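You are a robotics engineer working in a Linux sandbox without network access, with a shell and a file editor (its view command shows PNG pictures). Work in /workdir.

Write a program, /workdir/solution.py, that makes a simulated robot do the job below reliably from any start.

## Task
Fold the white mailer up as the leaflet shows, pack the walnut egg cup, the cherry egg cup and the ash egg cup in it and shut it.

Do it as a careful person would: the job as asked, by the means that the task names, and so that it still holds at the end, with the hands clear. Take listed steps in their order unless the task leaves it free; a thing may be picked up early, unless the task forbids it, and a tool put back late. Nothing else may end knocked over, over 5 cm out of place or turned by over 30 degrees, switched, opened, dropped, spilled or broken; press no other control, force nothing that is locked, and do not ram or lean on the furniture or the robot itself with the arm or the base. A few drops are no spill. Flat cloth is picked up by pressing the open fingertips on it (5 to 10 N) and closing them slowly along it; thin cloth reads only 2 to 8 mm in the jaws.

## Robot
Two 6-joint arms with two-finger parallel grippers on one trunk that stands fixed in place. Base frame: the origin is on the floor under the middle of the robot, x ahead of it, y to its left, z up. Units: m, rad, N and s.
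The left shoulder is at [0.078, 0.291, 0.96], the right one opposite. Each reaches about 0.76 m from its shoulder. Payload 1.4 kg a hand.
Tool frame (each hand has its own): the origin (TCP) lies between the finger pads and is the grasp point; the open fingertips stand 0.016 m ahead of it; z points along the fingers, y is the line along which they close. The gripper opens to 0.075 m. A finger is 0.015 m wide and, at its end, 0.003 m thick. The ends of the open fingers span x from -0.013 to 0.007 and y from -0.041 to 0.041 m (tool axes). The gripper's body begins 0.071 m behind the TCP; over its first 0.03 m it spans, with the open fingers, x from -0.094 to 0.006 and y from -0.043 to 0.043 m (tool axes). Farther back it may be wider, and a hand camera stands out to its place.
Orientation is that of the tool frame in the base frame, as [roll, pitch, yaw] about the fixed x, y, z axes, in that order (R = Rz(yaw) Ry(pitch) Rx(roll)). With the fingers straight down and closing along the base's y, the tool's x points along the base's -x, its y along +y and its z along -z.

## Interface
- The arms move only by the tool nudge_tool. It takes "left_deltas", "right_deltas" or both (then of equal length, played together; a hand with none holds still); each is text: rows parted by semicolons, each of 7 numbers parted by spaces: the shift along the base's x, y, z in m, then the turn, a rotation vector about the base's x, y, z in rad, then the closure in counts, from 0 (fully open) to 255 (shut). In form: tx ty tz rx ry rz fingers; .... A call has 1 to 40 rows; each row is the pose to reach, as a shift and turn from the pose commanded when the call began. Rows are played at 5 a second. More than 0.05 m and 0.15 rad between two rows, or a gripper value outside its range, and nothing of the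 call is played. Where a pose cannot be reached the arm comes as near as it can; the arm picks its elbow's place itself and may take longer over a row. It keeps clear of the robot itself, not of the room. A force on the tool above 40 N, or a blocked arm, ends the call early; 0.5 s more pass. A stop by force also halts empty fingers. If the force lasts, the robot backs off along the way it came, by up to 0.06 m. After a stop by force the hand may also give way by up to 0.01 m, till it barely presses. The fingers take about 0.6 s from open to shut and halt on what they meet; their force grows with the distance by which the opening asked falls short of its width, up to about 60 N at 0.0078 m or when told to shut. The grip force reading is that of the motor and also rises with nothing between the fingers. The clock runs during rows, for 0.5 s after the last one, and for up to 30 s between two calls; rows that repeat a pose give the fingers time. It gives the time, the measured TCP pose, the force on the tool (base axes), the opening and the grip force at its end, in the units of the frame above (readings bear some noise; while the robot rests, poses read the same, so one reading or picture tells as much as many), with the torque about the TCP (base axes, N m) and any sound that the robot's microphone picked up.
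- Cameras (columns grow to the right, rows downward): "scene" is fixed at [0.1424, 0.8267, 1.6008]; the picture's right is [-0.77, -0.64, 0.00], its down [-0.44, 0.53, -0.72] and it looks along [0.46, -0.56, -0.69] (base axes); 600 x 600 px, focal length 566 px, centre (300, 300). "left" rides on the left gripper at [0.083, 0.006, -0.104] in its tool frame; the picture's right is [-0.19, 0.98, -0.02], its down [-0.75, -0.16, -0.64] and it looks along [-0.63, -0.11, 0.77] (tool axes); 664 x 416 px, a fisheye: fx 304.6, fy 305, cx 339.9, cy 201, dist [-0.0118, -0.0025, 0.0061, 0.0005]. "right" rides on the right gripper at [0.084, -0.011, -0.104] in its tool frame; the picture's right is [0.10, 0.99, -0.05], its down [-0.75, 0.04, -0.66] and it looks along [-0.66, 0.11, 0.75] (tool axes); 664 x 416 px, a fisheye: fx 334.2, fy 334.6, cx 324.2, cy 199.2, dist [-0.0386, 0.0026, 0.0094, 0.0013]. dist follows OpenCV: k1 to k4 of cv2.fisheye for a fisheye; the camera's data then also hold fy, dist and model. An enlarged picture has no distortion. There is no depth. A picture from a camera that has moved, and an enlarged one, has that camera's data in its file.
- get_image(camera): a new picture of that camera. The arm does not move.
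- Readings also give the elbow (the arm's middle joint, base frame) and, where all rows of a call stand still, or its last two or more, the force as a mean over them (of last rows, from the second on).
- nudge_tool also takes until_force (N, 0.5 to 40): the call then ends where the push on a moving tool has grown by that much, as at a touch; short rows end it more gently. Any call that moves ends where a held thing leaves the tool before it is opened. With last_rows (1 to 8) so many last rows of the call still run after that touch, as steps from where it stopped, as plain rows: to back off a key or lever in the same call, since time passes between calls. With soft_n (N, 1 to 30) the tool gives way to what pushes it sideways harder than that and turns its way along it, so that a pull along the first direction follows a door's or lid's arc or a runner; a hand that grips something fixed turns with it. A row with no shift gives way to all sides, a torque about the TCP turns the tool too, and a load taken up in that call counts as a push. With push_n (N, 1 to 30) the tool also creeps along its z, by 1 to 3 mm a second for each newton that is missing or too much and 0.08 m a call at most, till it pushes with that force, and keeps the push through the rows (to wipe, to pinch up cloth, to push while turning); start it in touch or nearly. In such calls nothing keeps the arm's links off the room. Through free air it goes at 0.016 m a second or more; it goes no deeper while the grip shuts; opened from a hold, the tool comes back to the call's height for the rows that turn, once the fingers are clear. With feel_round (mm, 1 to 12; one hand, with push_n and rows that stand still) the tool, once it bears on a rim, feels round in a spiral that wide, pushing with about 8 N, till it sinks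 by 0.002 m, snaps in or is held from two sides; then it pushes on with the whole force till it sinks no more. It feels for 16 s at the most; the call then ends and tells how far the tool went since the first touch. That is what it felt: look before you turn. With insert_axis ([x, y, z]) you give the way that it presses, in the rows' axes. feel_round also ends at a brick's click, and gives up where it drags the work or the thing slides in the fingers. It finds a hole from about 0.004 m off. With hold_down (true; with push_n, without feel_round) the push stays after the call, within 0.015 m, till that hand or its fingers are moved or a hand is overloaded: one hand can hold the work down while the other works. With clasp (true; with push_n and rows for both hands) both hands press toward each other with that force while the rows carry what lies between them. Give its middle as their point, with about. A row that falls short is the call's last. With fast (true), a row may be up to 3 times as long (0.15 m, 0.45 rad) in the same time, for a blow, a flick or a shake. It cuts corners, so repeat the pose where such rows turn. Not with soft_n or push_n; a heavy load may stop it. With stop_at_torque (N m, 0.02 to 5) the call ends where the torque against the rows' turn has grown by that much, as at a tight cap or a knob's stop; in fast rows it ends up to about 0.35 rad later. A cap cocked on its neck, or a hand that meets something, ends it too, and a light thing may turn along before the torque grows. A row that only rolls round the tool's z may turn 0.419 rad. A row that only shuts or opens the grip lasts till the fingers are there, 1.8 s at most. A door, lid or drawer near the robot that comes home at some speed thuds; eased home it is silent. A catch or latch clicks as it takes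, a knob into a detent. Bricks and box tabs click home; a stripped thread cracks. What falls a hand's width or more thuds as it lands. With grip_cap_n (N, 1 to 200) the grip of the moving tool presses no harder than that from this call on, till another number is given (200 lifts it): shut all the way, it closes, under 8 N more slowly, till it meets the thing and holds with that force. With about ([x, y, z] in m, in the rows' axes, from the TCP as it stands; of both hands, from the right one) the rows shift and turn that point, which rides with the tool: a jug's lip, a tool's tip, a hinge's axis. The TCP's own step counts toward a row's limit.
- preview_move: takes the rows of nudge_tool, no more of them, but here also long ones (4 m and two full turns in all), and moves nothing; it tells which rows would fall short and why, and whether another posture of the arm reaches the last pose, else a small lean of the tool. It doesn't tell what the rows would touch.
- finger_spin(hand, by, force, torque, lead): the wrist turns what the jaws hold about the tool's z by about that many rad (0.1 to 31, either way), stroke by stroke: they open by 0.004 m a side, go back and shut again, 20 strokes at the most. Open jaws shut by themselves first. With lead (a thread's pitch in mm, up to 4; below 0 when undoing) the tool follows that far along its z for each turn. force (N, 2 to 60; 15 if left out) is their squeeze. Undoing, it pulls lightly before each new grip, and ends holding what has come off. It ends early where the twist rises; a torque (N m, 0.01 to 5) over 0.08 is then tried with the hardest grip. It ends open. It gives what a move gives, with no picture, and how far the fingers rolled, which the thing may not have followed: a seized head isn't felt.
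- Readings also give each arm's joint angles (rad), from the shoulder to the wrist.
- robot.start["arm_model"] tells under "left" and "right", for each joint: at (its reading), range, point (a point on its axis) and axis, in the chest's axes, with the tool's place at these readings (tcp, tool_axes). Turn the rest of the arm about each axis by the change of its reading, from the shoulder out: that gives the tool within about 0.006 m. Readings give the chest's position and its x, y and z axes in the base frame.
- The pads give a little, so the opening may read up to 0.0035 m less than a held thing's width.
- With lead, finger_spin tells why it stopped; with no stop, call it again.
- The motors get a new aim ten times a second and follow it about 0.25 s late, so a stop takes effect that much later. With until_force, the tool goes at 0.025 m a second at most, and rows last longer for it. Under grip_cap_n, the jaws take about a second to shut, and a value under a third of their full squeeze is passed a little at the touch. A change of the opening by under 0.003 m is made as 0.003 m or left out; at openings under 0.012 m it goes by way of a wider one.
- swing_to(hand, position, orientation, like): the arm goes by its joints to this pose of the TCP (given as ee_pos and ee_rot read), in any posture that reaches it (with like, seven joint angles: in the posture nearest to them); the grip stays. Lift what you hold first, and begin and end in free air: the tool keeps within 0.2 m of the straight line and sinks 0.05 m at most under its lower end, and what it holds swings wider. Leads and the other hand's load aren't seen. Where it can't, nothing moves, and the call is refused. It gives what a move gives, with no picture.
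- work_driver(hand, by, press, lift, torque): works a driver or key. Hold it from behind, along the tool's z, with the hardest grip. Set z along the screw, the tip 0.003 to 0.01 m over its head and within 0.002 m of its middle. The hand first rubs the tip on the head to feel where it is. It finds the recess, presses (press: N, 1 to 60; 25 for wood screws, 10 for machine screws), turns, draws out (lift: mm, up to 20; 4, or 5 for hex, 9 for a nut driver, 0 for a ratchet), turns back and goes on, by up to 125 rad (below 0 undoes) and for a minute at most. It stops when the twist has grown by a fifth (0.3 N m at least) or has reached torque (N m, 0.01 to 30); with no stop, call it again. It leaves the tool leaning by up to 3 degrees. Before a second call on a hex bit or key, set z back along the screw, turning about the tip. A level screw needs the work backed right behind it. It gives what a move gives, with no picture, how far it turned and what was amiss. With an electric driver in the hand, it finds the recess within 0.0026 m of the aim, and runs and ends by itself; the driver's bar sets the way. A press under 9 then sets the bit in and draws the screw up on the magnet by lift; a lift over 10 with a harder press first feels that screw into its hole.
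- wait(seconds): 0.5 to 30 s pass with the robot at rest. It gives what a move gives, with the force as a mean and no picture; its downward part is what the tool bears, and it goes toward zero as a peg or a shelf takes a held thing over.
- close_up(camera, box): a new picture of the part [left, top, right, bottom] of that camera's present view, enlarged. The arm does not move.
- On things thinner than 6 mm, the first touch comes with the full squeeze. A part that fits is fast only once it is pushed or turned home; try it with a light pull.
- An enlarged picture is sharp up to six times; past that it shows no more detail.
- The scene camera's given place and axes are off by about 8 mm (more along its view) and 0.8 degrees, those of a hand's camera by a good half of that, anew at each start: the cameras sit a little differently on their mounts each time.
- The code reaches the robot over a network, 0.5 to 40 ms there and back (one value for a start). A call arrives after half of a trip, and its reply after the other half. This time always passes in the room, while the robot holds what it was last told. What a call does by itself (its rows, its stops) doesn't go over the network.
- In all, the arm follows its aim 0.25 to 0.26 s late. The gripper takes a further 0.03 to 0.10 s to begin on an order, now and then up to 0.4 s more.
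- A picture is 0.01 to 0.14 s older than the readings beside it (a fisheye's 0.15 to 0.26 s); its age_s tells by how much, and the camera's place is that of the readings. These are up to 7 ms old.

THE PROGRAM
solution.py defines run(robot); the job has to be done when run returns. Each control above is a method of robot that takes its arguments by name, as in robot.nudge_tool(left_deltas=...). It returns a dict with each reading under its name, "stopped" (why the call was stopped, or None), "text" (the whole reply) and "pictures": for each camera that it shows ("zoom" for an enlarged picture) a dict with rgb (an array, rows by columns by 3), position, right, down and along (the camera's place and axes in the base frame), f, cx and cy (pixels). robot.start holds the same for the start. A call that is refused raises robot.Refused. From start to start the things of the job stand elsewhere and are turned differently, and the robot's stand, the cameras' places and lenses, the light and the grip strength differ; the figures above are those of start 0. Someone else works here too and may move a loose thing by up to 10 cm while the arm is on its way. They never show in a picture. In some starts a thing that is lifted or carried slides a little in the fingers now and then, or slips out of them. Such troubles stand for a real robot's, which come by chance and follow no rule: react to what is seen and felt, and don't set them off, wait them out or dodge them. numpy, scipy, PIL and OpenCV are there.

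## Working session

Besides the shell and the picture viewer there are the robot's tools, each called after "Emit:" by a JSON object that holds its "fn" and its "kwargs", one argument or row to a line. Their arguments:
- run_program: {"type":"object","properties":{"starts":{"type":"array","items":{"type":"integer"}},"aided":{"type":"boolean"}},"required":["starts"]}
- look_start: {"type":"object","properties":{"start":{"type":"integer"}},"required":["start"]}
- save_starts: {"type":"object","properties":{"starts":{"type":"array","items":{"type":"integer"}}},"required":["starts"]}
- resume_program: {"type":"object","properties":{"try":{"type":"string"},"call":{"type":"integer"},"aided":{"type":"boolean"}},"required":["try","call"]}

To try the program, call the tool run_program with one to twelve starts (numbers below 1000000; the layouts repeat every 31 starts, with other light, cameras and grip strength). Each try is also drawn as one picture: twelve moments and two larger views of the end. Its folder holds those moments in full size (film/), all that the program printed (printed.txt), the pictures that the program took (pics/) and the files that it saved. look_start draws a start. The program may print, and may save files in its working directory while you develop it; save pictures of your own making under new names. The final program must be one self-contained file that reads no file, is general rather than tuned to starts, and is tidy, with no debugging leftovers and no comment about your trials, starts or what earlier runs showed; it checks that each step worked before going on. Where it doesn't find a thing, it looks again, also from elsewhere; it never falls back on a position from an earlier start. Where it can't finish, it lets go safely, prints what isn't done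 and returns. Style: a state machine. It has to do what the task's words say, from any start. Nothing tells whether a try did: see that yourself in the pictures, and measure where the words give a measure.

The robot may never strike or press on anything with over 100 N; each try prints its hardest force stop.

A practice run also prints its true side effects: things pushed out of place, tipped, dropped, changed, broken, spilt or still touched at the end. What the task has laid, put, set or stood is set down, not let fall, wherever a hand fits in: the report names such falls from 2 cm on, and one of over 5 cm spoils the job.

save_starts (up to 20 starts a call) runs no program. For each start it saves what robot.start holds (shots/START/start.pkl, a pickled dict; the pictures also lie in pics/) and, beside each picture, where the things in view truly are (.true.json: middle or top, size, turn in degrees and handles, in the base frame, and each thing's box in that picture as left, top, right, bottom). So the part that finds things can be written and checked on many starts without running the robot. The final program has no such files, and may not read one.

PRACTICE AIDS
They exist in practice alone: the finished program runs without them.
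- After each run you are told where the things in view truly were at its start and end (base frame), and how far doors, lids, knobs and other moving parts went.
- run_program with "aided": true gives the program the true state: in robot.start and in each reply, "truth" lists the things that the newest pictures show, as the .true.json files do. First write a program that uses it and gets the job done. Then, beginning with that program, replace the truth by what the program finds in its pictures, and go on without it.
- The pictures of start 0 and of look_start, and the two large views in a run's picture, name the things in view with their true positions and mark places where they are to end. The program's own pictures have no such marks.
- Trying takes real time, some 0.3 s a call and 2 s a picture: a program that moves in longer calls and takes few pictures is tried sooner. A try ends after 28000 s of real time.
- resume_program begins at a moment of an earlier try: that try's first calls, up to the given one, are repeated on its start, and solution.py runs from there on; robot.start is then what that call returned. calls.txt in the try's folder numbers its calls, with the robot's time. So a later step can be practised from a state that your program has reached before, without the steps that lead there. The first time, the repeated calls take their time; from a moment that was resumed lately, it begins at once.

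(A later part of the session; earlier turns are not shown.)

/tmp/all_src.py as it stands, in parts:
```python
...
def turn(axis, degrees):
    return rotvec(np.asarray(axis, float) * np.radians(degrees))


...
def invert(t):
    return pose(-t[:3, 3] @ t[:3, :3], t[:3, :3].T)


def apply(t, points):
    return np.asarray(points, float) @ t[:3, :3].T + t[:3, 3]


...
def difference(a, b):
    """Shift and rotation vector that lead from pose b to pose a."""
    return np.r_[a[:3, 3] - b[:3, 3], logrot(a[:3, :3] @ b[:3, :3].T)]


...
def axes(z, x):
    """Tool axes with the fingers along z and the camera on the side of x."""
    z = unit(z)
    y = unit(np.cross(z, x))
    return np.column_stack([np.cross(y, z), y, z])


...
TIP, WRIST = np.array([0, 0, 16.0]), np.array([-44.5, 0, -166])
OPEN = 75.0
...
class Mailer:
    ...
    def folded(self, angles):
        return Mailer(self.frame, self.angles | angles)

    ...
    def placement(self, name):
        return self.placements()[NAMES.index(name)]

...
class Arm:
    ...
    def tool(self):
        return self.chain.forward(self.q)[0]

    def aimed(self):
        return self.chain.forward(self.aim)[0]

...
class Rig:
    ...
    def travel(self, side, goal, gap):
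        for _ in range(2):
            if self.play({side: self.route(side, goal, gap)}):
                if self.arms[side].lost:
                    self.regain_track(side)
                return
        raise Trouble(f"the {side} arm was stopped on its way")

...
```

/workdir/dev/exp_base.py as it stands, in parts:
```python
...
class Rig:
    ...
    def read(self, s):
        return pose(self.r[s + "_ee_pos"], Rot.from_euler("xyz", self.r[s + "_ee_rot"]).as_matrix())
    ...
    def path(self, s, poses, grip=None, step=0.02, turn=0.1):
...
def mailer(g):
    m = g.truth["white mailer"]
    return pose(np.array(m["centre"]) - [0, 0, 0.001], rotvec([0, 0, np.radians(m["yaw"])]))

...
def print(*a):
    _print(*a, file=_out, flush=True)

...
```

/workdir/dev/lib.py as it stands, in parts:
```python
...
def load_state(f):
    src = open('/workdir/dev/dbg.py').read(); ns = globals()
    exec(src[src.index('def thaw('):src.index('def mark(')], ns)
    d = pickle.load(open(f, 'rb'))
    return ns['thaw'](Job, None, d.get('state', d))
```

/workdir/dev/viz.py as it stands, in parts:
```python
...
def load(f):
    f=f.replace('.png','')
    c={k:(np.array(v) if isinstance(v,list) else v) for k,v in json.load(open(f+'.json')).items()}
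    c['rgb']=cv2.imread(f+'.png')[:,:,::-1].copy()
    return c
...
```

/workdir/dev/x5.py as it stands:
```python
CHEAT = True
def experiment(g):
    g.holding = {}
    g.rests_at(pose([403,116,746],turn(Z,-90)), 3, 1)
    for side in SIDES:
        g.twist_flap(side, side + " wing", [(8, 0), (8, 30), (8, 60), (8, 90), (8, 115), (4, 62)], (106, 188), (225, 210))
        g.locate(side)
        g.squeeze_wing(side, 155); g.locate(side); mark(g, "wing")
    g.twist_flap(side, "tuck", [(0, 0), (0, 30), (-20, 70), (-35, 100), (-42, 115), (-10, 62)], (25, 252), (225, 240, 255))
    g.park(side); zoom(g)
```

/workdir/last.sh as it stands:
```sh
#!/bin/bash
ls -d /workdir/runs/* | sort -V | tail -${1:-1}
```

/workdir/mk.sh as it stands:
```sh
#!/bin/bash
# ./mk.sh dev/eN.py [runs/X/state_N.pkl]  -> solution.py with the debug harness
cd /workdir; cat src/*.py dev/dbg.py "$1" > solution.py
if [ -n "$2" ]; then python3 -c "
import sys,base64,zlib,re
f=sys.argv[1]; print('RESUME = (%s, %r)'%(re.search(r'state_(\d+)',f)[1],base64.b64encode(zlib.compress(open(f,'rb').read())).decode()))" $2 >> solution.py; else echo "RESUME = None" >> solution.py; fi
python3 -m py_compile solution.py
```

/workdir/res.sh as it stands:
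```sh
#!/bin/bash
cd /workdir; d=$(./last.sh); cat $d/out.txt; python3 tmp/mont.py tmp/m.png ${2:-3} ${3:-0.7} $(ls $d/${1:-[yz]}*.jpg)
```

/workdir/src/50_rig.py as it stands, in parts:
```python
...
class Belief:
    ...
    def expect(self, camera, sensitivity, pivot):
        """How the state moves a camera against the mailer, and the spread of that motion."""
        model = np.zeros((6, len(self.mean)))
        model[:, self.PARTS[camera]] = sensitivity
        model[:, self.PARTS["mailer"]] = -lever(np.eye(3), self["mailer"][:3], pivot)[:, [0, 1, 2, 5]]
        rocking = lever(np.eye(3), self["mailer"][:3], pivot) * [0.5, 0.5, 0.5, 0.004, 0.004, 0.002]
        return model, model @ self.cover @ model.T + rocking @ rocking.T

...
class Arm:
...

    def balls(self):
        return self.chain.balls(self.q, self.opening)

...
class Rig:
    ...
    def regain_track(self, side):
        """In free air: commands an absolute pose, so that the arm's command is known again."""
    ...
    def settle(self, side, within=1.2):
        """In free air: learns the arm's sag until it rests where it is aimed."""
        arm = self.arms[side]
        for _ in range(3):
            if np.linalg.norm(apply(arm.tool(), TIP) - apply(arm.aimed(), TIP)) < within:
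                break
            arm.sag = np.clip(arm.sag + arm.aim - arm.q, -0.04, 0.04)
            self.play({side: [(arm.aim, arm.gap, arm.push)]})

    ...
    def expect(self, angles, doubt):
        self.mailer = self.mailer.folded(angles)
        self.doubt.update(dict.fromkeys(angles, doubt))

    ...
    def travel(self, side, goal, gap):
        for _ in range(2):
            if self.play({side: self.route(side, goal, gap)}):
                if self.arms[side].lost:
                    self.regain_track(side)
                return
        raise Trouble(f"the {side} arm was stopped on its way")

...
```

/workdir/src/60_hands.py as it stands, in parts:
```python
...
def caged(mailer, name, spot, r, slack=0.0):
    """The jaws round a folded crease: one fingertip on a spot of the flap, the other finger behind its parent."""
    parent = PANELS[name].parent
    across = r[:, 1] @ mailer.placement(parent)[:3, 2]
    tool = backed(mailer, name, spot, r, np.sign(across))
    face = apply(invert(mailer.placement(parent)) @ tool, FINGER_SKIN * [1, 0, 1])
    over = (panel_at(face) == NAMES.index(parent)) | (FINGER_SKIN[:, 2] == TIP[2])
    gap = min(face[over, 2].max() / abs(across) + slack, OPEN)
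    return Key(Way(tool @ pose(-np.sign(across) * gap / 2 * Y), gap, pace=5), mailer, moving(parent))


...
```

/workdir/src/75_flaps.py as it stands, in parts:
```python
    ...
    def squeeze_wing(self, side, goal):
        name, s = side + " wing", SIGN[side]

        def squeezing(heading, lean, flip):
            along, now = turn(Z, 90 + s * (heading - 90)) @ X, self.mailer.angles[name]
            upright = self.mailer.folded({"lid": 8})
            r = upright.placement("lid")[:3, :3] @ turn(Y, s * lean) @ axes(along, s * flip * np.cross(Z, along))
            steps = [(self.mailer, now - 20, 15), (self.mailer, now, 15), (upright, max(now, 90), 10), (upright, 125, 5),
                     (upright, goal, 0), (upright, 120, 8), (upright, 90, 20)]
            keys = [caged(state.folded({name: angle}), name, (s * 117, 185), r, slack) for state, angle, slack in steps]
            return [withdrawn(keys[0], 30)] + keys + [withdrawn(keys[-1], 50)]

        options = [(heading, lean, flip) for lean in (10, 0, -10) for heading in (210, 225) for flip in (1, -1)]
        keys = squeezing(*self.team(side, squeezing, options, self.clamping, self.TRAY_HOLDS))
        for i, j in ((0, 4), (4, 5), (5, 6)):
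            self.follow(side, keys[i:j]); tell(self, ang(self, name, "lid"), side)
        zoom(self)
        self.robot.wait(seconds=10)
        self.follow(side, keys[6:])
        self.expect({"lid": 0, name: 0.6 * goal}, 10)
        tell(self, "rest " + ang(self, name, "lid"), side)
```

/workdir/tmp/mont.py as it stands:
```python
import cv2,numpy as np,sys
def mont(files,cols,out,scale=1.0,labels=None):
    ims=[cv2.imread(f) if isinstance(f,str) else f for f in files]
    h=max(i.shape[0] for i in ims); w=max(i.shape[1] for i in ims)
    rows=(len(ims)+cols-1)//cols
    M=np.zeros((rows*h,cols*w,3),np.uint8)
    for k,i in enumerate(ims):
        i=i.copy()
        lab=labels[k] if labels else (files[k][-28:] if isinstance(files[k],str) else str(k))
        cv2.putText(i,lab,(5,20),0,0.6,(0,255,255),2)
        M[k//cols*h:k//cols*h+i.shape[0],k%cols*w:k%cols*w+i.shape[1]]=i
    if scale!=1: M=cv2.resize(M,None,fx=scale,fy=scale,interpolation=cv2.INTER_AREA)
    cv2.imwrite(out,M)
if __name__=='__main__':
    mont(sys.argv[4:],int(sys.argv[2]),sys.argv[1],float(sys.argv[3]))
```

Emit:
{"fn": "resume_program", "kwargs": {
  "try": "044_start13",
  "call": 314,
  "aided": true
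}}

```text
start 13: the program ran to its end; ended at 945 s after 47 calls; force stops 0; side effects: order box front is still touched; picture: runs/045_start13/film.png
truly, at the start (base frame, m): white mailer middle [0.41, 0.018, 0.746], turned -72.0 degrees; walnut egg cup middle [0.436, -0.306, 0.768], turned -77.0 degrees; white mailer inside top [0.414, 0.019, 0.747], turned -72.0 degrees; cherry egg cup middle [0.31, -0.228, 0.768], turned -109.0 degrees; ash egg cup middle [0.39, -0.217, 0.768], turned -77.0 degrees; white mailer front wall middle [0.329, -0.008, 0.746], turned to 0.0 degrees (shut 90.0, open 0.0); white mailer left front ear middle [0.295, 0.101, 0.746], turned to -0.0 degrees (shut 90.0, open 0.0); white mailer left outer wall middle [0.374, 0.13, 0.746], turned to 0.0 degrees (shut 90.0, open 0.0); white mailer left wall top middle [0.365, 0.158, 0.746], turned to 0.0 degrees (shut 90.0, open 0.0); white mailer right front ear middle [0.365, -0.116, 0.746], turned to -0.0 degrees (shut 90.0, open 0.0); white mailer left inner wall middle [0.356, 0.186, 0.746], turned to 0.0 degrees (shut 90.0, open 0.0); white mailer right inner wall middle [0.464, -0.15, 0.746], turned to 0.0 degrees (shut 90.0, open 0.0); white mailer right wall top middle [0.455, -0.122, 0.746], turned to 0.0 degrees (shut 90.0, open 0.0); white mailer right outer wall middle [0.446, -0.094, 0.746], turned to 0.0 degrees (shut 90.0, open 0.0); white mailer back wall middle [0.491, 0.044, 0.746], turned to -0.0 degrees (shut 90.0, open 0.0); white mailer left back ear middle [0.455, 0.152, 0.746], turned to 0.0 degrees (shut 90.0, open 0.0)
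truly, at the end (base frame, m): white mailer middle [0.363, 0.073, 0.747], turned -77.0 degrees; walnut egg cup middle [0.436, -0.306, 0.768], turned -77.0 degrees; white mailer inside top [0.367, 0.074, 0.748], turned -77.0 degrees; cherry egg cup middle [0.31, -0.228, 0.768], turned -109.0 degrees; ash egg cup middle [0.39, -0.217, 0.768], turned -77.0 degrees; white mailer front wall middle [0.306, 0.06, 0.773], turned to 90.4 degrees (shut 90.0, open 0.0); white mailer left wall top middle [0.343, 0.159, 0.801], turned to 88.3 degrees (shut 90.0, open 0.0); white mailer left inner wall middle [0.344, 0.157, 0.775], turned to 90.9 degrees (shut 90.0, open 0.0); white mailer left outer wall middle [0.342, 0.162, 0.774], turned to 89.5 degrees (shut 90.0, open 0.0); white mailer left back ear middle [0.375, 0.166, 0.772], turned to 89.5 degrees (shut 90.0, open 0.0); white mailer tuck flap middle [0.418, 0.085, 0.94], turned to -0.8 degrees (shut 90.0, open 0.0); white mailer right lid wing middle [0.441, -0.015, 0.861], turned to -0.5 degrees (shut 90.0, open 0.0); white mailer left lid wing middle [0.381, 0.172, 0.861], turned to 60.7 degrees (shut 90.0, open 0.0); white mailer back wall middle [0.419, 0.086, 0.775], turned to 90.8 degrees (shut 90.0, open 0.0); white mailer lid middle [0.418, 0.085, 0.859], turned to -0.8 degrees (shut 90.0, open 0.0); white mailer right front ear middle [0.35, -0.021, 0.772], turned to 89.5 degrees (shut 90.0, open 0.0)
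truly, parts that move: white mailer front wall turns from 90 (shut) to 0 (open) degrees: 0 at the start, 0 to 90.5 on the way, 90.4 at the end; white mailer left front ear turns from 90 (shut) to 0 (open) degrees: -0 at the start, -0 to 89.5 on the way, 89.5 at the end; white mailer left outer wall turns from 90 (shut) to 0 (open) degrees: 0 at the start, 0 to 89.5 on the way, 89.5 at the end; white mailer left wall top turns from 90 (shut) to 0 (open) degrees: 0 at the start, 0 to 88.4 on the way, 88.3 at the end; white mailer right front ear turns from 90 (shut) to 0 (open) degrees: -0 at the start, -0 to 89.5 on the way, 89.5 at the end; white mailer left inner wall turns from 90 (shut) to 0 (open) degrees: 0 at the start, 0 to 95.6 on the way, 90.9 at the end; white mailer right inner wall turns from 90 (shut) to 0 (open) degrees: 0 at the start, 0 to 86.9 on the way, 86.8 at the end; white mailer right wall top turns from 90 (shut) to 0 (open) degrees: 0 at the start, 0 to 93.5 on the way, 93 at the end
```

```bash
cd /workdir && ./res.sh
```

```text
     plan l [(13, (225,))] 0.0s
     plan r [(9, ('front', {}, (45, -95), 135, -1, 7))] 0.0s
[319] look r 0.77x292 0.3s box=[403 116 746],-90,0 est=[397.  115.5 742.6],-89.3  lt=88/88 li=91/91
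[324] look l 0.61x305 0.2s box=[391 112 746],-93,0 est=[391.  112.  742.4],-91.7 
[325] twisted lw=113 lid=7 l tip=[-74.7  24.6 126.1] aim=[-72.4  25.4 126. ] F=[0. 1. 0.] o=1 box=[391 108 746],-91,0  lid=7 lw=113
[328] rest lw=60 lid=-2 l tip=[-106.2   -3.9  155. ] aim=[-107.4   -1.2  157.8] F=[ 0.  0. -1.] o=30 box=[388 107 746],-91,0  lid=-2 lw=60
[329] look l FAILED 0.3s box=[388 107 746],-91,0 est=[391.  112.  742.4],-91.7  lid=-2/-2 lw=60/60
[329] look l FAILED 0.2s box=[388 107 746],-91,0 est=[391.  112.  742.4],-91.7 
     plan l [(19, (225, 10, -1)), (27, (210, 0, -1))] 0.1s
     plan r [(9, ('front', {}, (45, -95), 135, -1, 7))] 0.0s
[334] look l 0.78x155 0.2s box=[388 107 746],-91,0 est=[383.4 109.4 742.3],-90.4 
[335] lw=61 lid=-2 l tip=[-85.6  37.  124. ] aim=[-83.3  36.3 124.7] F=[-2.  1. -0.] o=45 box=[376  92 746],-85,0 
[336] lw=61 lid=-2 l tip=[-64.4  35.8 124.8] aim=[-62.4  35.9 124.7] F=[-2.  3. -1.] o=37 box=[366  76 746],-82,0 
[337] lw=61 lid=-2 l tip=[-51.1  39.7 126.4] aim=[-50.2  40.5 125.3] F=[ 0.  1. -0.] o=18 box=[365  73 746],-82,0 
[342] rest lw=61 lid=-1 l tip=[-117.9   42.6  160.3] aim=[-117.2   42.2  161.3] F=[ 1. -1. -1.] o=57 box=[359  71 746],-78,0 
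[343] look l FAILED 0.3s box=[359  71 746],-78,0 est=[383.4 109.4 742.3],-90.4 
[343] look l 0.88x68 0.2s box=[359  71 746],-78,0 est=[348.1  85.2 742.3],-77.3 
=== MARK wing call 343
     plan r [(13, (225,)), (26, (210,))] 0.0s
     plan l [(9, ('front', {}, (45, -95), 135, -1, 7))] 0.0s
[349] look l 0.65x312 0.3s box=[359  71 746],-78,0 est=[351.9  74.7 742.4],-77.6  front=89/90 rfe=90/89
[355] look r 0.60x241 0.2s box=[362  72 746],-78,0 est=[355.8  72.8 742.4],-77.1  front=90/88
[356] twisted rw=4 lid=6 r tip=[ 89.3  48.2 164.9] aim=[ 72.4  27.8 126.7] F=[ 6. -1.  0.] o=0 box=[362  72 746],-78,0  lid=6 rw=4
[359] rest rw=-0 lid=-1 r tip=[ 99.1  37.6 220.6] aim=[102.6  20.2 189.8] F=[-1.  3.  0.] o=30 box=[363  73 747],-77,1  lid=-1 rw=-0
[360] look r FAILED 0.3s box=[363  73 747],-77,1 est=[355.8  72.8 742.4],-77.1  front=90/90
[360] look r FAILED 0.2s box=[363  73 747],-77,1 est=[355.8  72.8 742.4],-77.1 
     plan r [(26, (210, 10, -1)), (19, (225, 10, -1))] 0.1s
     plan l [(9, ('front', {}, (45, -95), 135, -1, 7))] 0.0s
.play({side: self.route(side, goal, gap)}):
       ~~~~~~~~~^^^^^^^^^^^^^^^^^^^^^^^^^^^^^^^^^^^^^
  File "solution.py", line 765, in play
    reply = self.note(self.robot.nudge_tool(**orders, **options))
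                      ~~~~~~~~~~~~~~~~~~~~~^^^^^^^^^^^^^^^^^^^^^
  File "solution.py", line 1267, in call
    r = getattr(self.r, name)(**kw); self.n += 1; self.last = r; self.note(r); self.moved = self.moved if name in ("get_image", "close_up") else self.n
           ~~~~~~~~~~~~^^
Refused: 272.0 is not a number from 0 to 255

=== MARK end call 360
```

```bash
cd /workdir && d=runs/045_start13; ls $d; python3 tmp/mont.py tmp/m.png 3 0.75 $d/z*.jpg $d/v329l.jpg $d/v334l.jpg $d/v343l.jpg $d/v355r.jpg $d/v360r.jpg
```

```text
calls.txt
film
film.png
out.txt
pics
printed.txt
solution.py
state_343.pkl
state_360.pkl
v319r.jpg
v319r.pkl
v324l.jpg
v324l.pkl
v329l.jpg
v329l.pkl
v334l.jpg
v334l.pkl
v343l.jpg
v343l.pkl
v349l.jpg
v349l.pkl
v355r.jpg
v355r.pkl
v360r.jpg
v360r.pkl
z338.jpg
```

View /workdir/tmp/m.png

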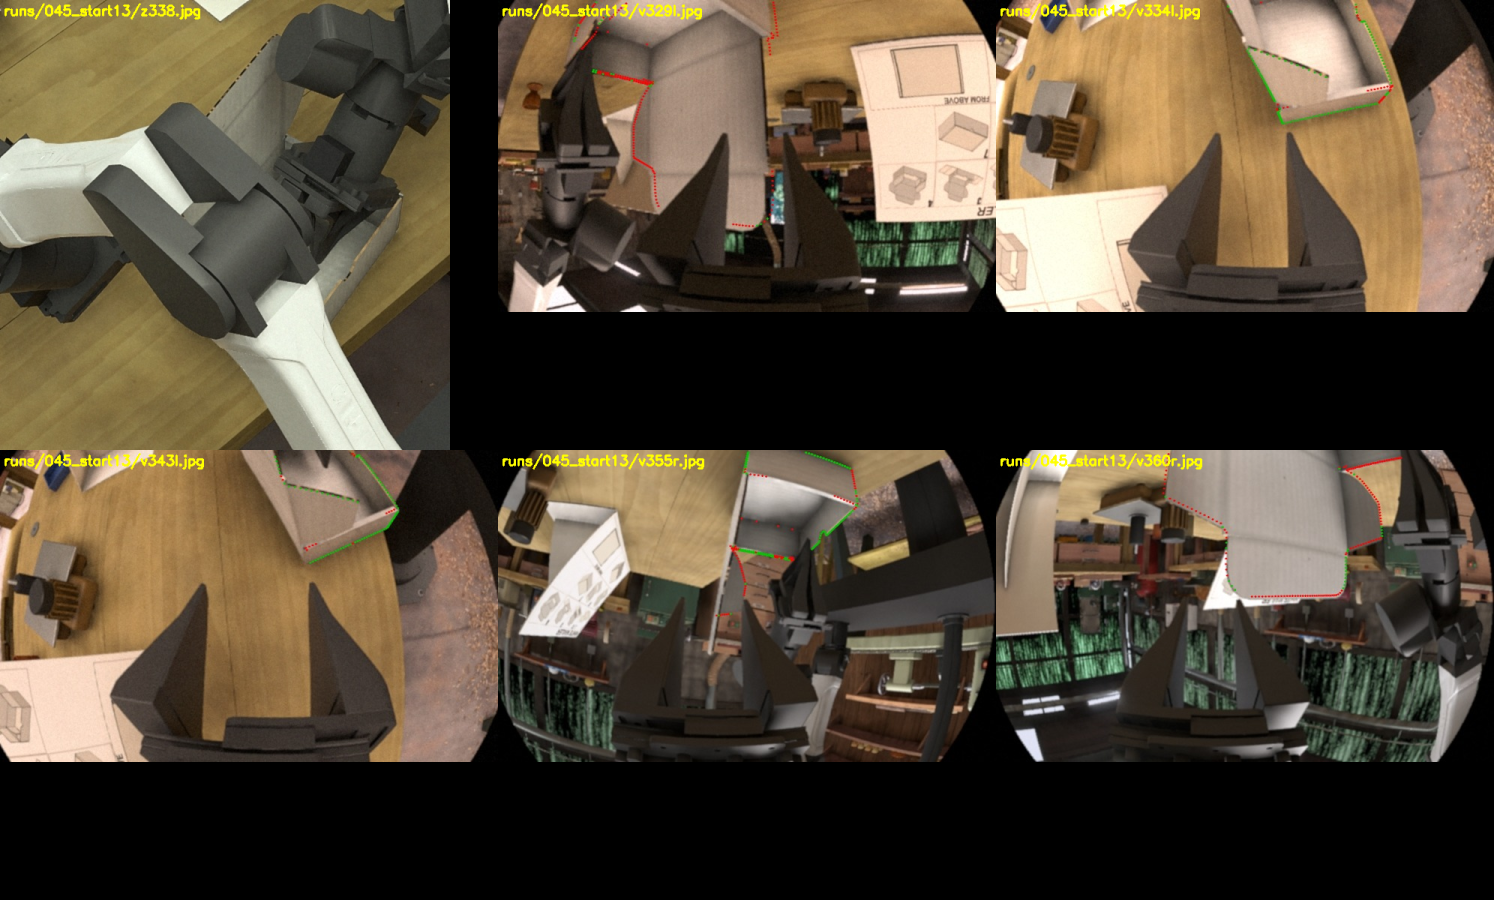

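```bash
cd /workdir && d=runs/045_start13; ls $d/film; sed -n '40,44p' $d/calls.txt | cut -c1-200; tail -5 $d/calls.txt | cut -c1-150; python3 - <<'EOF'
import cv2,glob,numpy as np
fs=sorted(glob.glob('/workdir/runs/045_start13/film/*.png'))
ims=[cv2.resize(cv2.imread(f)[200:450,180:480],None,fx=2,fy=2,interpolation=cv2.INTER_CUBIC) for f in (fs[1],fs[2],fs[10],fs[11])]
cv2.imwrite('/workdir/tmp/m.png',np.vstack([np.hstack(ims[:2]),np.hstack(ims[2:])]))
EOF
```

```text
00_789s.png
01_789s.png
02_830s.png
03_830s.png
04_830s.png
05_874s.png
06_874s.png
07_921s.png
08_921s.png
09_921s.png
10_945s.png
11_945s.png
40 126.5 s nudge_tool
41 128.1 s nudge_tool
42 129.8 s nudge_tool
43 131.6 s nudge_tool
44 133.3 s nudge_tool
356 932.0 s nudge_tool
357 937.6 s wait
358 940.3 s nudge_tool
359 943.9 s nudge_tool
360 943.9 s get_image
```

View /workdir/tmp/m.png

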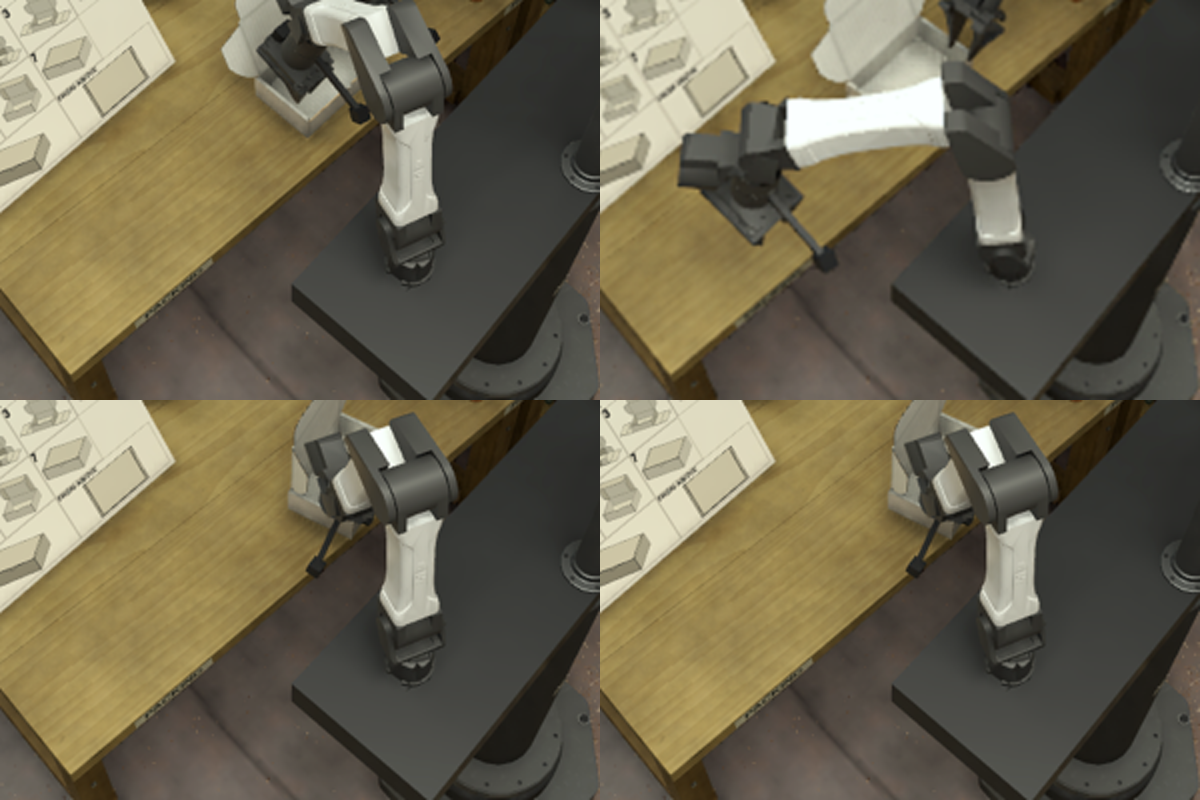

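```bash
cd /workdir && python3 - <<'EOF'
import sys; sys.path.insert(0,'dev')
from lib import *
for f in ('v319r','v324l','v329l','v334l','v343l','v349l','v355r','v360r'):
    g=load_state(f'runs/045_start13/{f}.pkl'); a=g.arms['right']; F=invert(g.mailer.frame)
    print(f,'sag',(a.sag*1000).round(),'read-sent',(difference(a.read,a.sent)*[1,1,1,57,57,57]).round(1),'tip',apply(F@a.tool(),TIP).round(),apply(F@a.aimed(),TIP).round(),a.force,round(a.opening,1),a.lost)
EOF
cat runs/045_start13/printed.txt | head -20; cat tmp/texts.py
```

```text
v319r sag [ 27. -31.  40. -40.  40.  -0.] read-sent [13.2 11.2 19.   3.   2.6  1.4] tip [ 61. -57.  88.] [ 76. -62.  69.] [-0.7 -0.7 -0.3] 36.5 False
v324l sag [ 27. -31.  40. -40.  40.  -0.] read-sent [17.7 14.  25.8  4.1  1.8  0.8] tip [ 54. -65.  34.] [ 45. -59.  37.] [-0.4 -0.3 -0.3] 0.0 False
v329l sag [ 27. -31.  40. -40.  40.  -0.] read-sent [19.4 15.  26.3  4.4  1.5  0.9] tip [ 52. -56.  34.] [ 44. -52.  37.] [-0.2  0.3  1. ] 0.0 False
v334l sag [ 27. -31.  40. -40.  40.  -0.] read-sent [19.4 15.  26.3  4.4  1.5  0.9] tip [ 52. -56.  34.] [ 44. -52.  37.] [0.8 1.3 0.8] 0.0 False
v343l sag [ 27. -31.  40. -40.  40.  -0.] read-sent [19.4 15.  26.2  4.4  1.5  0.9] tip [ 49. -50.  34.] [ 41. -45.  37.] [ 0.5  0.3 -0.5] 0.0 False
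v349l sag [ 27. -31.  40. -40.  40.  -0.] read-sent [15.3 13.  19.6  3.3  2.4  0.8] tip [ 44. -14.  97.] [ 57. -26.  75.] [0.1 0.2 0.7] 36.1 False
v355r sag [  7. -40.  40. -40.  40.  26.] read-sent [13.1 12.1 20.7  2.4  3.2  1.8] tip [119.  72. 186.] [126.  56. 162.] [-0.9 -0.9 -0.3] 36.1 False
v360r sag [  7. -40.  40. -40.  40.  26.] read-sent [17.6 11.4 23.   3.6 -1.8  1.3] tip [100.  38. 222.] [103.  21. 191.] [2.6 1.4 0. ] 30.0 False
import pickle,sys,glob,re
seen=set()
for run in sys.argv[1:]:
    L=pickle.load(open(f'{run}/log.pkl','rb'))
    for k,e in enumerate(L):
        r=e[1]
        for l in r['text'].split('\n'):
            if re.match(r'(t:|left_|right_|chest|left joints|right joints)',l): continue
            key=re.sub(r'[-0-9.]+','',l)
            if key not in seen: seen.add(key); print(run[-11:],k,e[0],l[:400])
        for kk in r:
            if kk not in seen: seen.add(kk); print('KEY',kk) if k>0 else None
```

```bash
cd /workdir && python3 - <<'EOF'
p='src/50_rig.py'; s=open(p).read()
s=s.replace('''                if self.arms[side].lost:
                    self.regain_track(side)''','''                if self.arms[side].lost or self.arms[side].astray() > 9:
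                    self.regain_track(side)''')
s=s.replace('''            if np.linalg.norm(apply(arm.tool(), TIP) - apply(arm.aimed(), TIP)) < within:''','''            if arm.astray() < within:''')
s=s.replace('''    def balls(self):
        return self.chain''','''    def astray(self):
        return np.linalg.norm(apply(self.tool(), TIP) - apply(self.aimed(), TIP))

    def balls(self):
        return self.chain''')
open(p,'w').write(s)
p='src/60_hands.py'; s=open(p).read()
s=s.replace("gap = min(face[over, 2].max() / abs(across) + slack, OPEN)","gap = np.clip(face[over, 2].max() / abs(across) + slack, 0, OPEN)")
open(p,'w').write(s)
p='src/75_flaps.py'; s=open(p).read()
a=s.index('            upright = '); b=s.index('            return [withdrawn')
s=s[:a]+'''            r = self.mailer.placement("lid")[:3, :3] @ turn(Y, s * lean) @ axes(along, s * flip * np.cross(Z, along))
            steps = [(now - 20, 22), (now, 18), (max(now, 90), 14), (125, 8), (goal, 0), (120, 8), (90, 20)]
            keys = [caged(self.mailer.folded({name: angle}), name, (s * 116, 185), r, slack) for angle, slack in steps]
'''+s[b:]
s=s.replace('self.expect({"lid": 0, name: 0.6 * goal}, 10)','self.expect({name: 0.6 * goal}, 10)')
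open(p,'w').write(s)
EOF
./mk.sh dev/x5.py runs/044_start13/state_314.pkl && python3 dev/dry.py | grep -v front
```

```text
     plan l [(13, (225,))] 0.0s
     plan l [(20, (225, 10, -1)), (28, (210, 0, -1))] 0.1s
=== MARK wing call 333
     plan r [(13, (225,)), (26, (210,))] 0.0s
     plan r [(8, (210, 10, 1)), (20, (225, 10, -1))] 0.1s
=== MARK wing call 353
     plan r [(11, (225,))] 0.0s
=== MARK end call 360
```

Emit:
{"fn": "resume_program", "kwargs": {
  "try": "044_start13",
  "call": 314,
  "aided": true
}}

```text
start 13: the program ran to its end; ended at 971 s after 55 calls; force stops 0; side effects: order box front is still touched; picture: runs/046_start13/film.png
truly, at the start (base frame, m): white mailer middle [0.41, 0.018, 0.746], turned -72.0 degrees; walnut egg cup middle [0.436, -0.306, 0.768], turned -77.0 degrees; white mailer inside top [0.414, 0.019, 0.747], turned -72.0 degrees; cherry egg cup middle [0.31, -0.228, 0.768], turned -109.0 degrees; ash egg cup middle [0.39, -0.217, 0.768], turned -77.0 degrees; white mailer front wall middle [0.329, -0.008, 0.746], turned to 0.0 degrees (shut 90.0, open 0.0); white mailer left front ear middle [0.295, 0.101, 0.746], turned to -0.0 degrees (shut 90.0, open 0.0); white mailer left outer wall middle [0.374, 0.13, 0.746], turned to 0.0 degrees (shut 90.0, open 0.0); white mailer left wall top middle [0.365, 0.158, 0.746], turned to 0.0 degrees (shut 90.0, open 0.0); white mailer right front ear middle [0.365, -0.116, 0.746], turned to -0.0 degrees (shut 90.0, open 0.0); white mailer left inner wall middle [0.356, 0.186, 0.746], turned to 0.0 degrees (shut 90.0, open 0.0); white mailer right inner wall middle [0.464, -0.15, 0.746], turned to 0.0 degrees (shut 90.0, open 0.0); white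 mailer right wall top middle [0.455, -0.122, 0.746], turned to 0.0 degrees (shut 90.0, open 0.0); white mailer right outer wall middle [0.446, -0.094, 0.746], turned to 0.0 degrees (shut 90.0, open 0.0); white mailer back wall middle [0.491, 0.044, 0.746], turned to -0.0 degrees (shut 90.0, open 0.0); white mailer left back ear middle [0.455, 0.152, 0.746], turned to 0.0 degrees (shut 90.0, open 0.0)
truly, at the end (base frame, m): white mailer middle [0.419, 0.115, 0.747], turned -90.0 degrees; walnut egg cup middle [0.436, -0.306, 0.768], turned -77.0 degrees; white mailer inside top [0.423, 0.115, 0.748], turned -90.0 degrees; cherry egg cup middle [0.31, -0.228, 0.768], turned -109.0 degrees; ash egg cup middle [0.39, -0.217, 0.768], turned -77.0 degrees; white mailer left front ear middle [0.385, 0.204, 0.772], turned to 89.5 degrees (shut 90.0, open 0.0); white mailer front wall middle [0.36, 0.115, 0.773], turned to 89.0 degrees (shut 90.0, open 0.0); white mailer left wall top middle [0.418, 0.204, 0.801], turned to 88.3 degrees (shut 90.0, open 0.0); white mailer right lid wing middle [0.462, 0.034, 0.862], turned to 93.7 degrees (shut 90.0, open 0.0); white mailer left inner wall middle [0.418, 0.201, 0.774], turned to 90.9 degrees (shut 90.0, open 0.0); white mailer left outer wall middle [0.418, 0.206, 0.774], turned to 89.5 degrees (shut 90.0, open 0.0); white mailer left back ear middle [0.451, 0.204, 0.772], turned to 89.5 degrees (shut 90.0, open 0.0); white mailer left lid wing middle [0.461, 0.197, 0.862], turned to 93.3 degrees (shut 90.0, open 0.0); white mailer tuck flap middle [0.488, 0.116, 0.939], turned to 0.7 degrees (shut 90.0, open 0.0); white mailer back wall middle [0.477, 0.116, 0.774], turned to 90.4 degrees (shut 90.0, open 0.0); white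 mailer right wall top middle [0.419, 0.027, 0.801], turned to 93.2 degrees (shut 90.0, open 0.0)
truly, parts that move: white mailer front wall turns from 90 (shut) to 0 (open) degrees: 0 at the start, 0 to 91.4 on the way, 89 at the end; white mailer left front ear turns from 90 (shut) to 0 (open) degrees: -0 at the start, -0 to 89.5 on the way, 89.5 at the end; white mailer left outer wall turns from 90 (shut) to 0 (open) degrees: 0 at the start, 0 to 89.5 on the way, 89.5 at the end; white mailer left wall top turns from 90 (shut) to 0 (open) degrees: 0 at the start, 0 to 88.4 on the way, 88.3 at the end; white mailer right front ear turns from 90 (shut) to 0 (open) degrees: -0 at the start, -0 to 89.5 on the way, 89.5 at the end; white mailer left inner wall turns from 90 (shut) to 0 (open) degrees: 0 at the start, 0 to 90.9 on the way, 90.9 at the end; white mailer right inner wall turns from 90 (shut) to 0 (open) degrees: 0 at the start, 0 to 86.9 on the way, 86.8 at the end; white mailer right wall top turns from 90 (shut) to 0 (open) degrees: 0 at the start, 0 to 93.5 on the way, 93.2 at the end
```

```bash
cd /workdir && ./res.sh | grep -v "plan "
```

```text
[318] look r 0.70x264 0.3s box=[403 116 746],-90,0 est=[395.6 115.6 742.5],-89.2  lt=88/88 li=91/91
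[323] look l 0.74x320 0.3s box=[407 116 748],-90,1 est=[397.9 114.4 742.5],-89.2  rfe=90/89
[324] twisted lw=115 lid=3 l tip=[-76.4  28.5 131.3] aim=[-72.4  23.9 125.6] F=[-1.  0. -0.] o=1 box=[413 115 752],-90,5  front=91 lid=3 lw=115
[327] rest lw=63 lid=-2 l tip=[-109.4    1.3  160.8] aim=[-110.2    2.3  161.1] F=[1. 1. 0.] o=30 box=[413 115 750],-90,4  lid=-2 lw=63
[328] look l FAILED 0.3s box=[413 115 750],-90,4 est=[397.9 114.4 742.5],-89.2  front=90/90 lid=-2/-2 lw=63/63
[328] look l FAILED 0.2s box=[413 115 750],-90,4 est=[397.9 114.4 742.5],-89.2 
[332] look l FAILED 0.2s box=[413 115 750],-90,3 est=[397.9 114.4 742.5],-89.2 
[332] look l FAILED 0.2s box=[413 115 750],-90,3 est=[397.9 114.4 742.5],-89.2 
[333] lw=90 lid=-2 l tip=[-85.3  49.5 126.4] aim=[-83.   50.  127.3] F=[-1.  1. -0.] o=50 box=[413 115 750],-90,3  lw=90
[334] lw=119 lid=-6 l tip=[-64.7  47.6 125. ] aim=[-62.8  49.  127.3] F=[-1. -0. -0.] o=40 box=[413 115 749],-90,3  lid=-6 lw=119
[335] lw=157 lid=-0 l tip=[-55.1  52.3 124.7] aim=[-51.2  52.  127.3] F=[-1. -1. -1.] o=16 box=[413 115 750],-90,3  lid=-0 lw=157
[338] rest lw=93 lid=-6 l tip=[-117.    58.8  163.7] aim=[-117.3   59.8  162.5] F=[ 1. -1.  0.] o=56 box=[413 115 749],-90,3  lid=-6 lw=93
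[339] look l 0.65x215 0.3s box=[413 115 749],-90,3 est=[402.3 117.2 742.5],-90.1  lid=-6/-5 lw=93/93
=== MARK wing call 339
[345] look l 0.73x310 0.3s box=[411 115 746],-90,0 est=[403.3 116.2 742.6],-89.9 
[351] look r 0.64x311 0.2s box=[414 114 746],-90,0 est=[407.1 117.  742.9],-89.0 
[352] twisted rw=115 lid=7 r tip=[ 72.4  30.1 132.3] aim=[ 72.4  26.4 126.3] F=[ 2. -1.  0.] o=1 box=[419 115 747],-90,1  lid=7 rw=115
[355] rest rw=63 lid=-1 r tip=[105.5   8.5 165.7] aim=[107.7   6.7 163.1] F=[-1.  0.  0.] o=30 box=[419 115 747],-90,1  lid=-1 rw=63
[356] look r FAILED 0.3s box=[419 115 747],-90,1 est=[407.1 117.  742.9],-89.0  lid=-1/-1 rw=63/63
[356] look r FAILED 0.3s box=[419 115 747],-90,1 est=[407.1 117.  742.9],-89.0 
[362] look r 0.74x206 0.3s box=[419 115 747],-90,1 est=[413.7 119.3 742.8],-89.1  front=89/87
[363] rw=90 lid=-1 r tip=[ 84.1  48.9 125.6] aim=[ 83.   49.4 127.2] F=[1. 1. 0.] o=50 box=[419 115 747],-90,1  rw=90
[364] rw=121 lid=-6 r tip=[ 65.   48.3 127.8] aim=[ 62.8  48.4 127.2] F=[ 1. -1.  0.] o=40 box=[419 115 747],-90,1  lid=-6 rw=121
[365] rw=156 lid=-2 r tip=[ 55.7  51.8 125.5] aim=[ 51.2  51.4 127.2] F=[ 1. -0.  0.] o=16 box=[419 115 747],-90,0  lid=-2 rw=156
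[368] rest rw=94 lid=-5 r tip=[116.8  57.8 161.2] aim=[117.3  58.6 162.5] F=[-1. -0.  1.] o=56 box=[419 115 747],-90,0  lid=-5 rw=94
[369] look r 0.66x252 0.2s box=[419 115 747],-90,0 est=[414.8 118.  742.8],-89.5  lid=-5/-5 rw=94/93
=== MARK wing call 369
Traceback (most recent call last):
  File "solution.py", line 1347, in run
    experiment(g)
    ~~~~~~~~~~^^^
  File "solution.py", line 1404, in experiment
    g.twist_flap(side, "tuck", [(0, 0), (0, 30), (-20, 70), (-35, 100), (-42, 115), (-10, 62)], (25, 252), (225, 240, 255))
    ~~~~~~~~~~~~^^^^^^^^^^^^^^^^^^^^^^^^^^^^^^^^^^^^^^^^^^^^^^^^^^^^^^^^^^^^^^^^^^^^^^^^^^^^^^^^^^^^^^^^^^^^^^^^^^^^^^^^^^^
  File "solution.py", line 1221, in twist_flap
    option = self.team(side, twisting, [(h,) for h in headings], self.clamping, self.TRAY_HOLDS)
  File "solution.py", line 1075, in team
    raise Trouble("the arms have no room for a fold")
<run_path>.Trouble: the arms have no room for a fold

=== MARK end call 369
```

```bash
cd /workdir
python3 - <<'EOF'
import json,glob,cv2,numpy as np
ims=[]
for n in range(16):
    row=[]
    for cam in ('scene','left','right'):
        T=json.load(open(f'shots/{n}/pics/000_{cam}.true.json'))['things']
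        for t in T:
            if t['name'].endswith('egg cup'):
                if cam=='scene': row.append((t['name'][:3],[round(v*1000) for v in t['centre'][:2]],[round(v*1000) for v in t['size']],t['tilt']))
                elif t['box'][2]-t['box'][0]>45:
                    im=cv2.imread(f'shots/{n}/pics/000_{cam}.png'); b=t['box']; c=((b[0]+b[2])//2,(b[1]+b[3])//2)
                    ims.append(cv2.resize(cv2.getRectSubPix(im,(110,110),c),(220,220),interpolation=cv2.INTER_CUBIC))
    m=[t for t in json.load(open(f'shots/{n}/pics/000_scene.true.json'))['things'] if t['name']=='white mailer']
    print(n,m and (m[0]['centre'],m[0]['yaw']),*row)
ims=ims[:18]; ims+=[ims[0]*0]*(-len(ims)%6)
cv2.imwrite('tmp/m.png',np.vstack([np.hstack(ims[i:i+6]) for i in range(0,len(ims),6)]))
EOF
```

```text
0 ([0.493, 0.183, 0.739], -94.0) ('wal', [516, -234], [42, 40, 43], 0) ('che', [426, -111], [42, 40, 43], 0) ('ash', [579, -117], [42, 40, 43], 0)Traceback (most recent call last):
  File "<stdin>", line 10, in <module>
KeyError: 'box'
```

View /workdir/tmp/m.png

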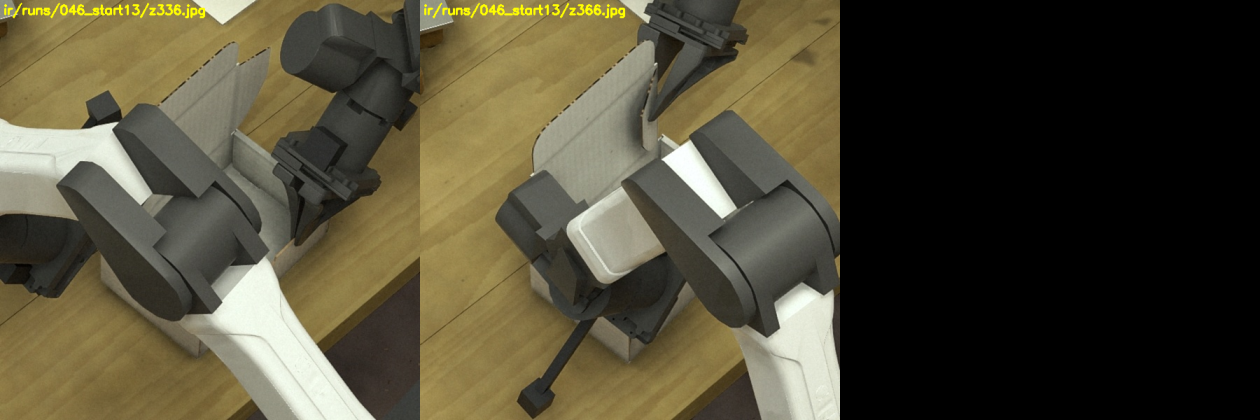

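```bash
cd /workdir && python3 - <<'EOF'
import json,glob,cv2,numpy as np
ims=[]
for n in range(16):
    row={}
    for cam in ('scene','left','right'):
        T=json.load(open(f'shots/{n}/pics/000_{cam}.true.json'))['things']
        for t in T:
            if t['name']=='white mailer': m=([round(v*1000) for v in t['centre']],t['yaw'])
            if t['name'].endswith('egg cup') and 'centre' in t:
                row[t['name'][:3]]=[round(v*1000) for v in t['centre'][:2]]+[t['tilt']]; size=[round(v*1000) for v in t['size']]
                if cam!='scene' and 'box' in t and t['box'][2]-t['box'][0]>45:
                    im=cv2.imread(f'shots/{n}/pics/000_{cam}.png'); b=t['box']; c=((b[0]+b[2])//2,(b[1]+b[3])//2)
                    ims.append(cv2.resize(cv2.getRectSubPix(im,(110,110),c),(200,200),interpolation=cv2.INTER_CUBIC))
    print(n,m,size,*row.values())
ims=ims[:21]; ims+=[ims[0]*0]*(-len(ims)%7)
cv2.imwrite('tmp/m.png',np.vstack([np.hstack(ims[i:i+7]) for i in range(0,len(ims),7)]))
EOF
```

```text
0 ([493, 183, 739], -94.0) [42, 40, 43] [516, -234, 0] [426, -111, 0] [579, -117, 0]
1 ([458, 217, 738], -82.0) [44, 42, 45] [382, 6, 0] [588, 13, 0] [420, -103, 0]
2 ([482, 305, 734], -92.0) [42, 40, 44] [523, -72, 0] [566, 49, 0] [473, 20, 0]
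3 ([397, 156, 747], -75.0) [38, 36, 39] [571, -83, 0] [485, -192, 0] [455, -127, 0]
4 ([479, 199, 744], -91.0) [41, 39, 42] [527, -274, 0] [428, -192, 0] [517, -150, 0]
5 ([377, 233, 750], -61.0) [40, 38, 42] [339, -2, 0] [433, -80, 0] [352, -87, 0]
6 ([419, 201, 733], -73.0) [43, 41, 45] [352, -91, 0] [502, -100, 0] [396, -42, 0]
7 ([395, 164, 749], -96.0) [42, 40, 44] [434, -81, 0] [482, -319, 0] [450, -255, 0]
8 ([437, 277, 736], -80.0) [39, 37, 41] [537, -179, 0] [594, -99, 0] [485, 5, 0]
9 ([450, 171, 734], -96.0) [40, 38, 41] [563, -93, 0] [412, -247, 0] [432, -107, 0]
10 ([507, 134, 750], 32.0) [43, 41, 44] [393, -276, 0] [496, -89, 0] [403, -73, 0]
11 ([347, 213, 749], -86.0) [41, 39, 43] [376, -153, 0] [428, -49, 0] [502, -23, 0]
12 ([441, 210, 731], -93.0) [39, 37, 40] [607, 22, 0] [579, -83, 0] [526, -112, 0]
13 ([410, 18, 746], -72.0) [44, 42, 45] [436, -306, 0] [310, -228, 0] [390, -217, 0]
14 ([503, 92, 746], 23.0) [44, 42, 45] [414, -221, 0] [324, -208, 0] [535, -130, 0]
15 ([500, 155, 731], -76.0) [38, 37, 40] [454, -248, 0] [404, -100, 0] [596, -157, 0]
```

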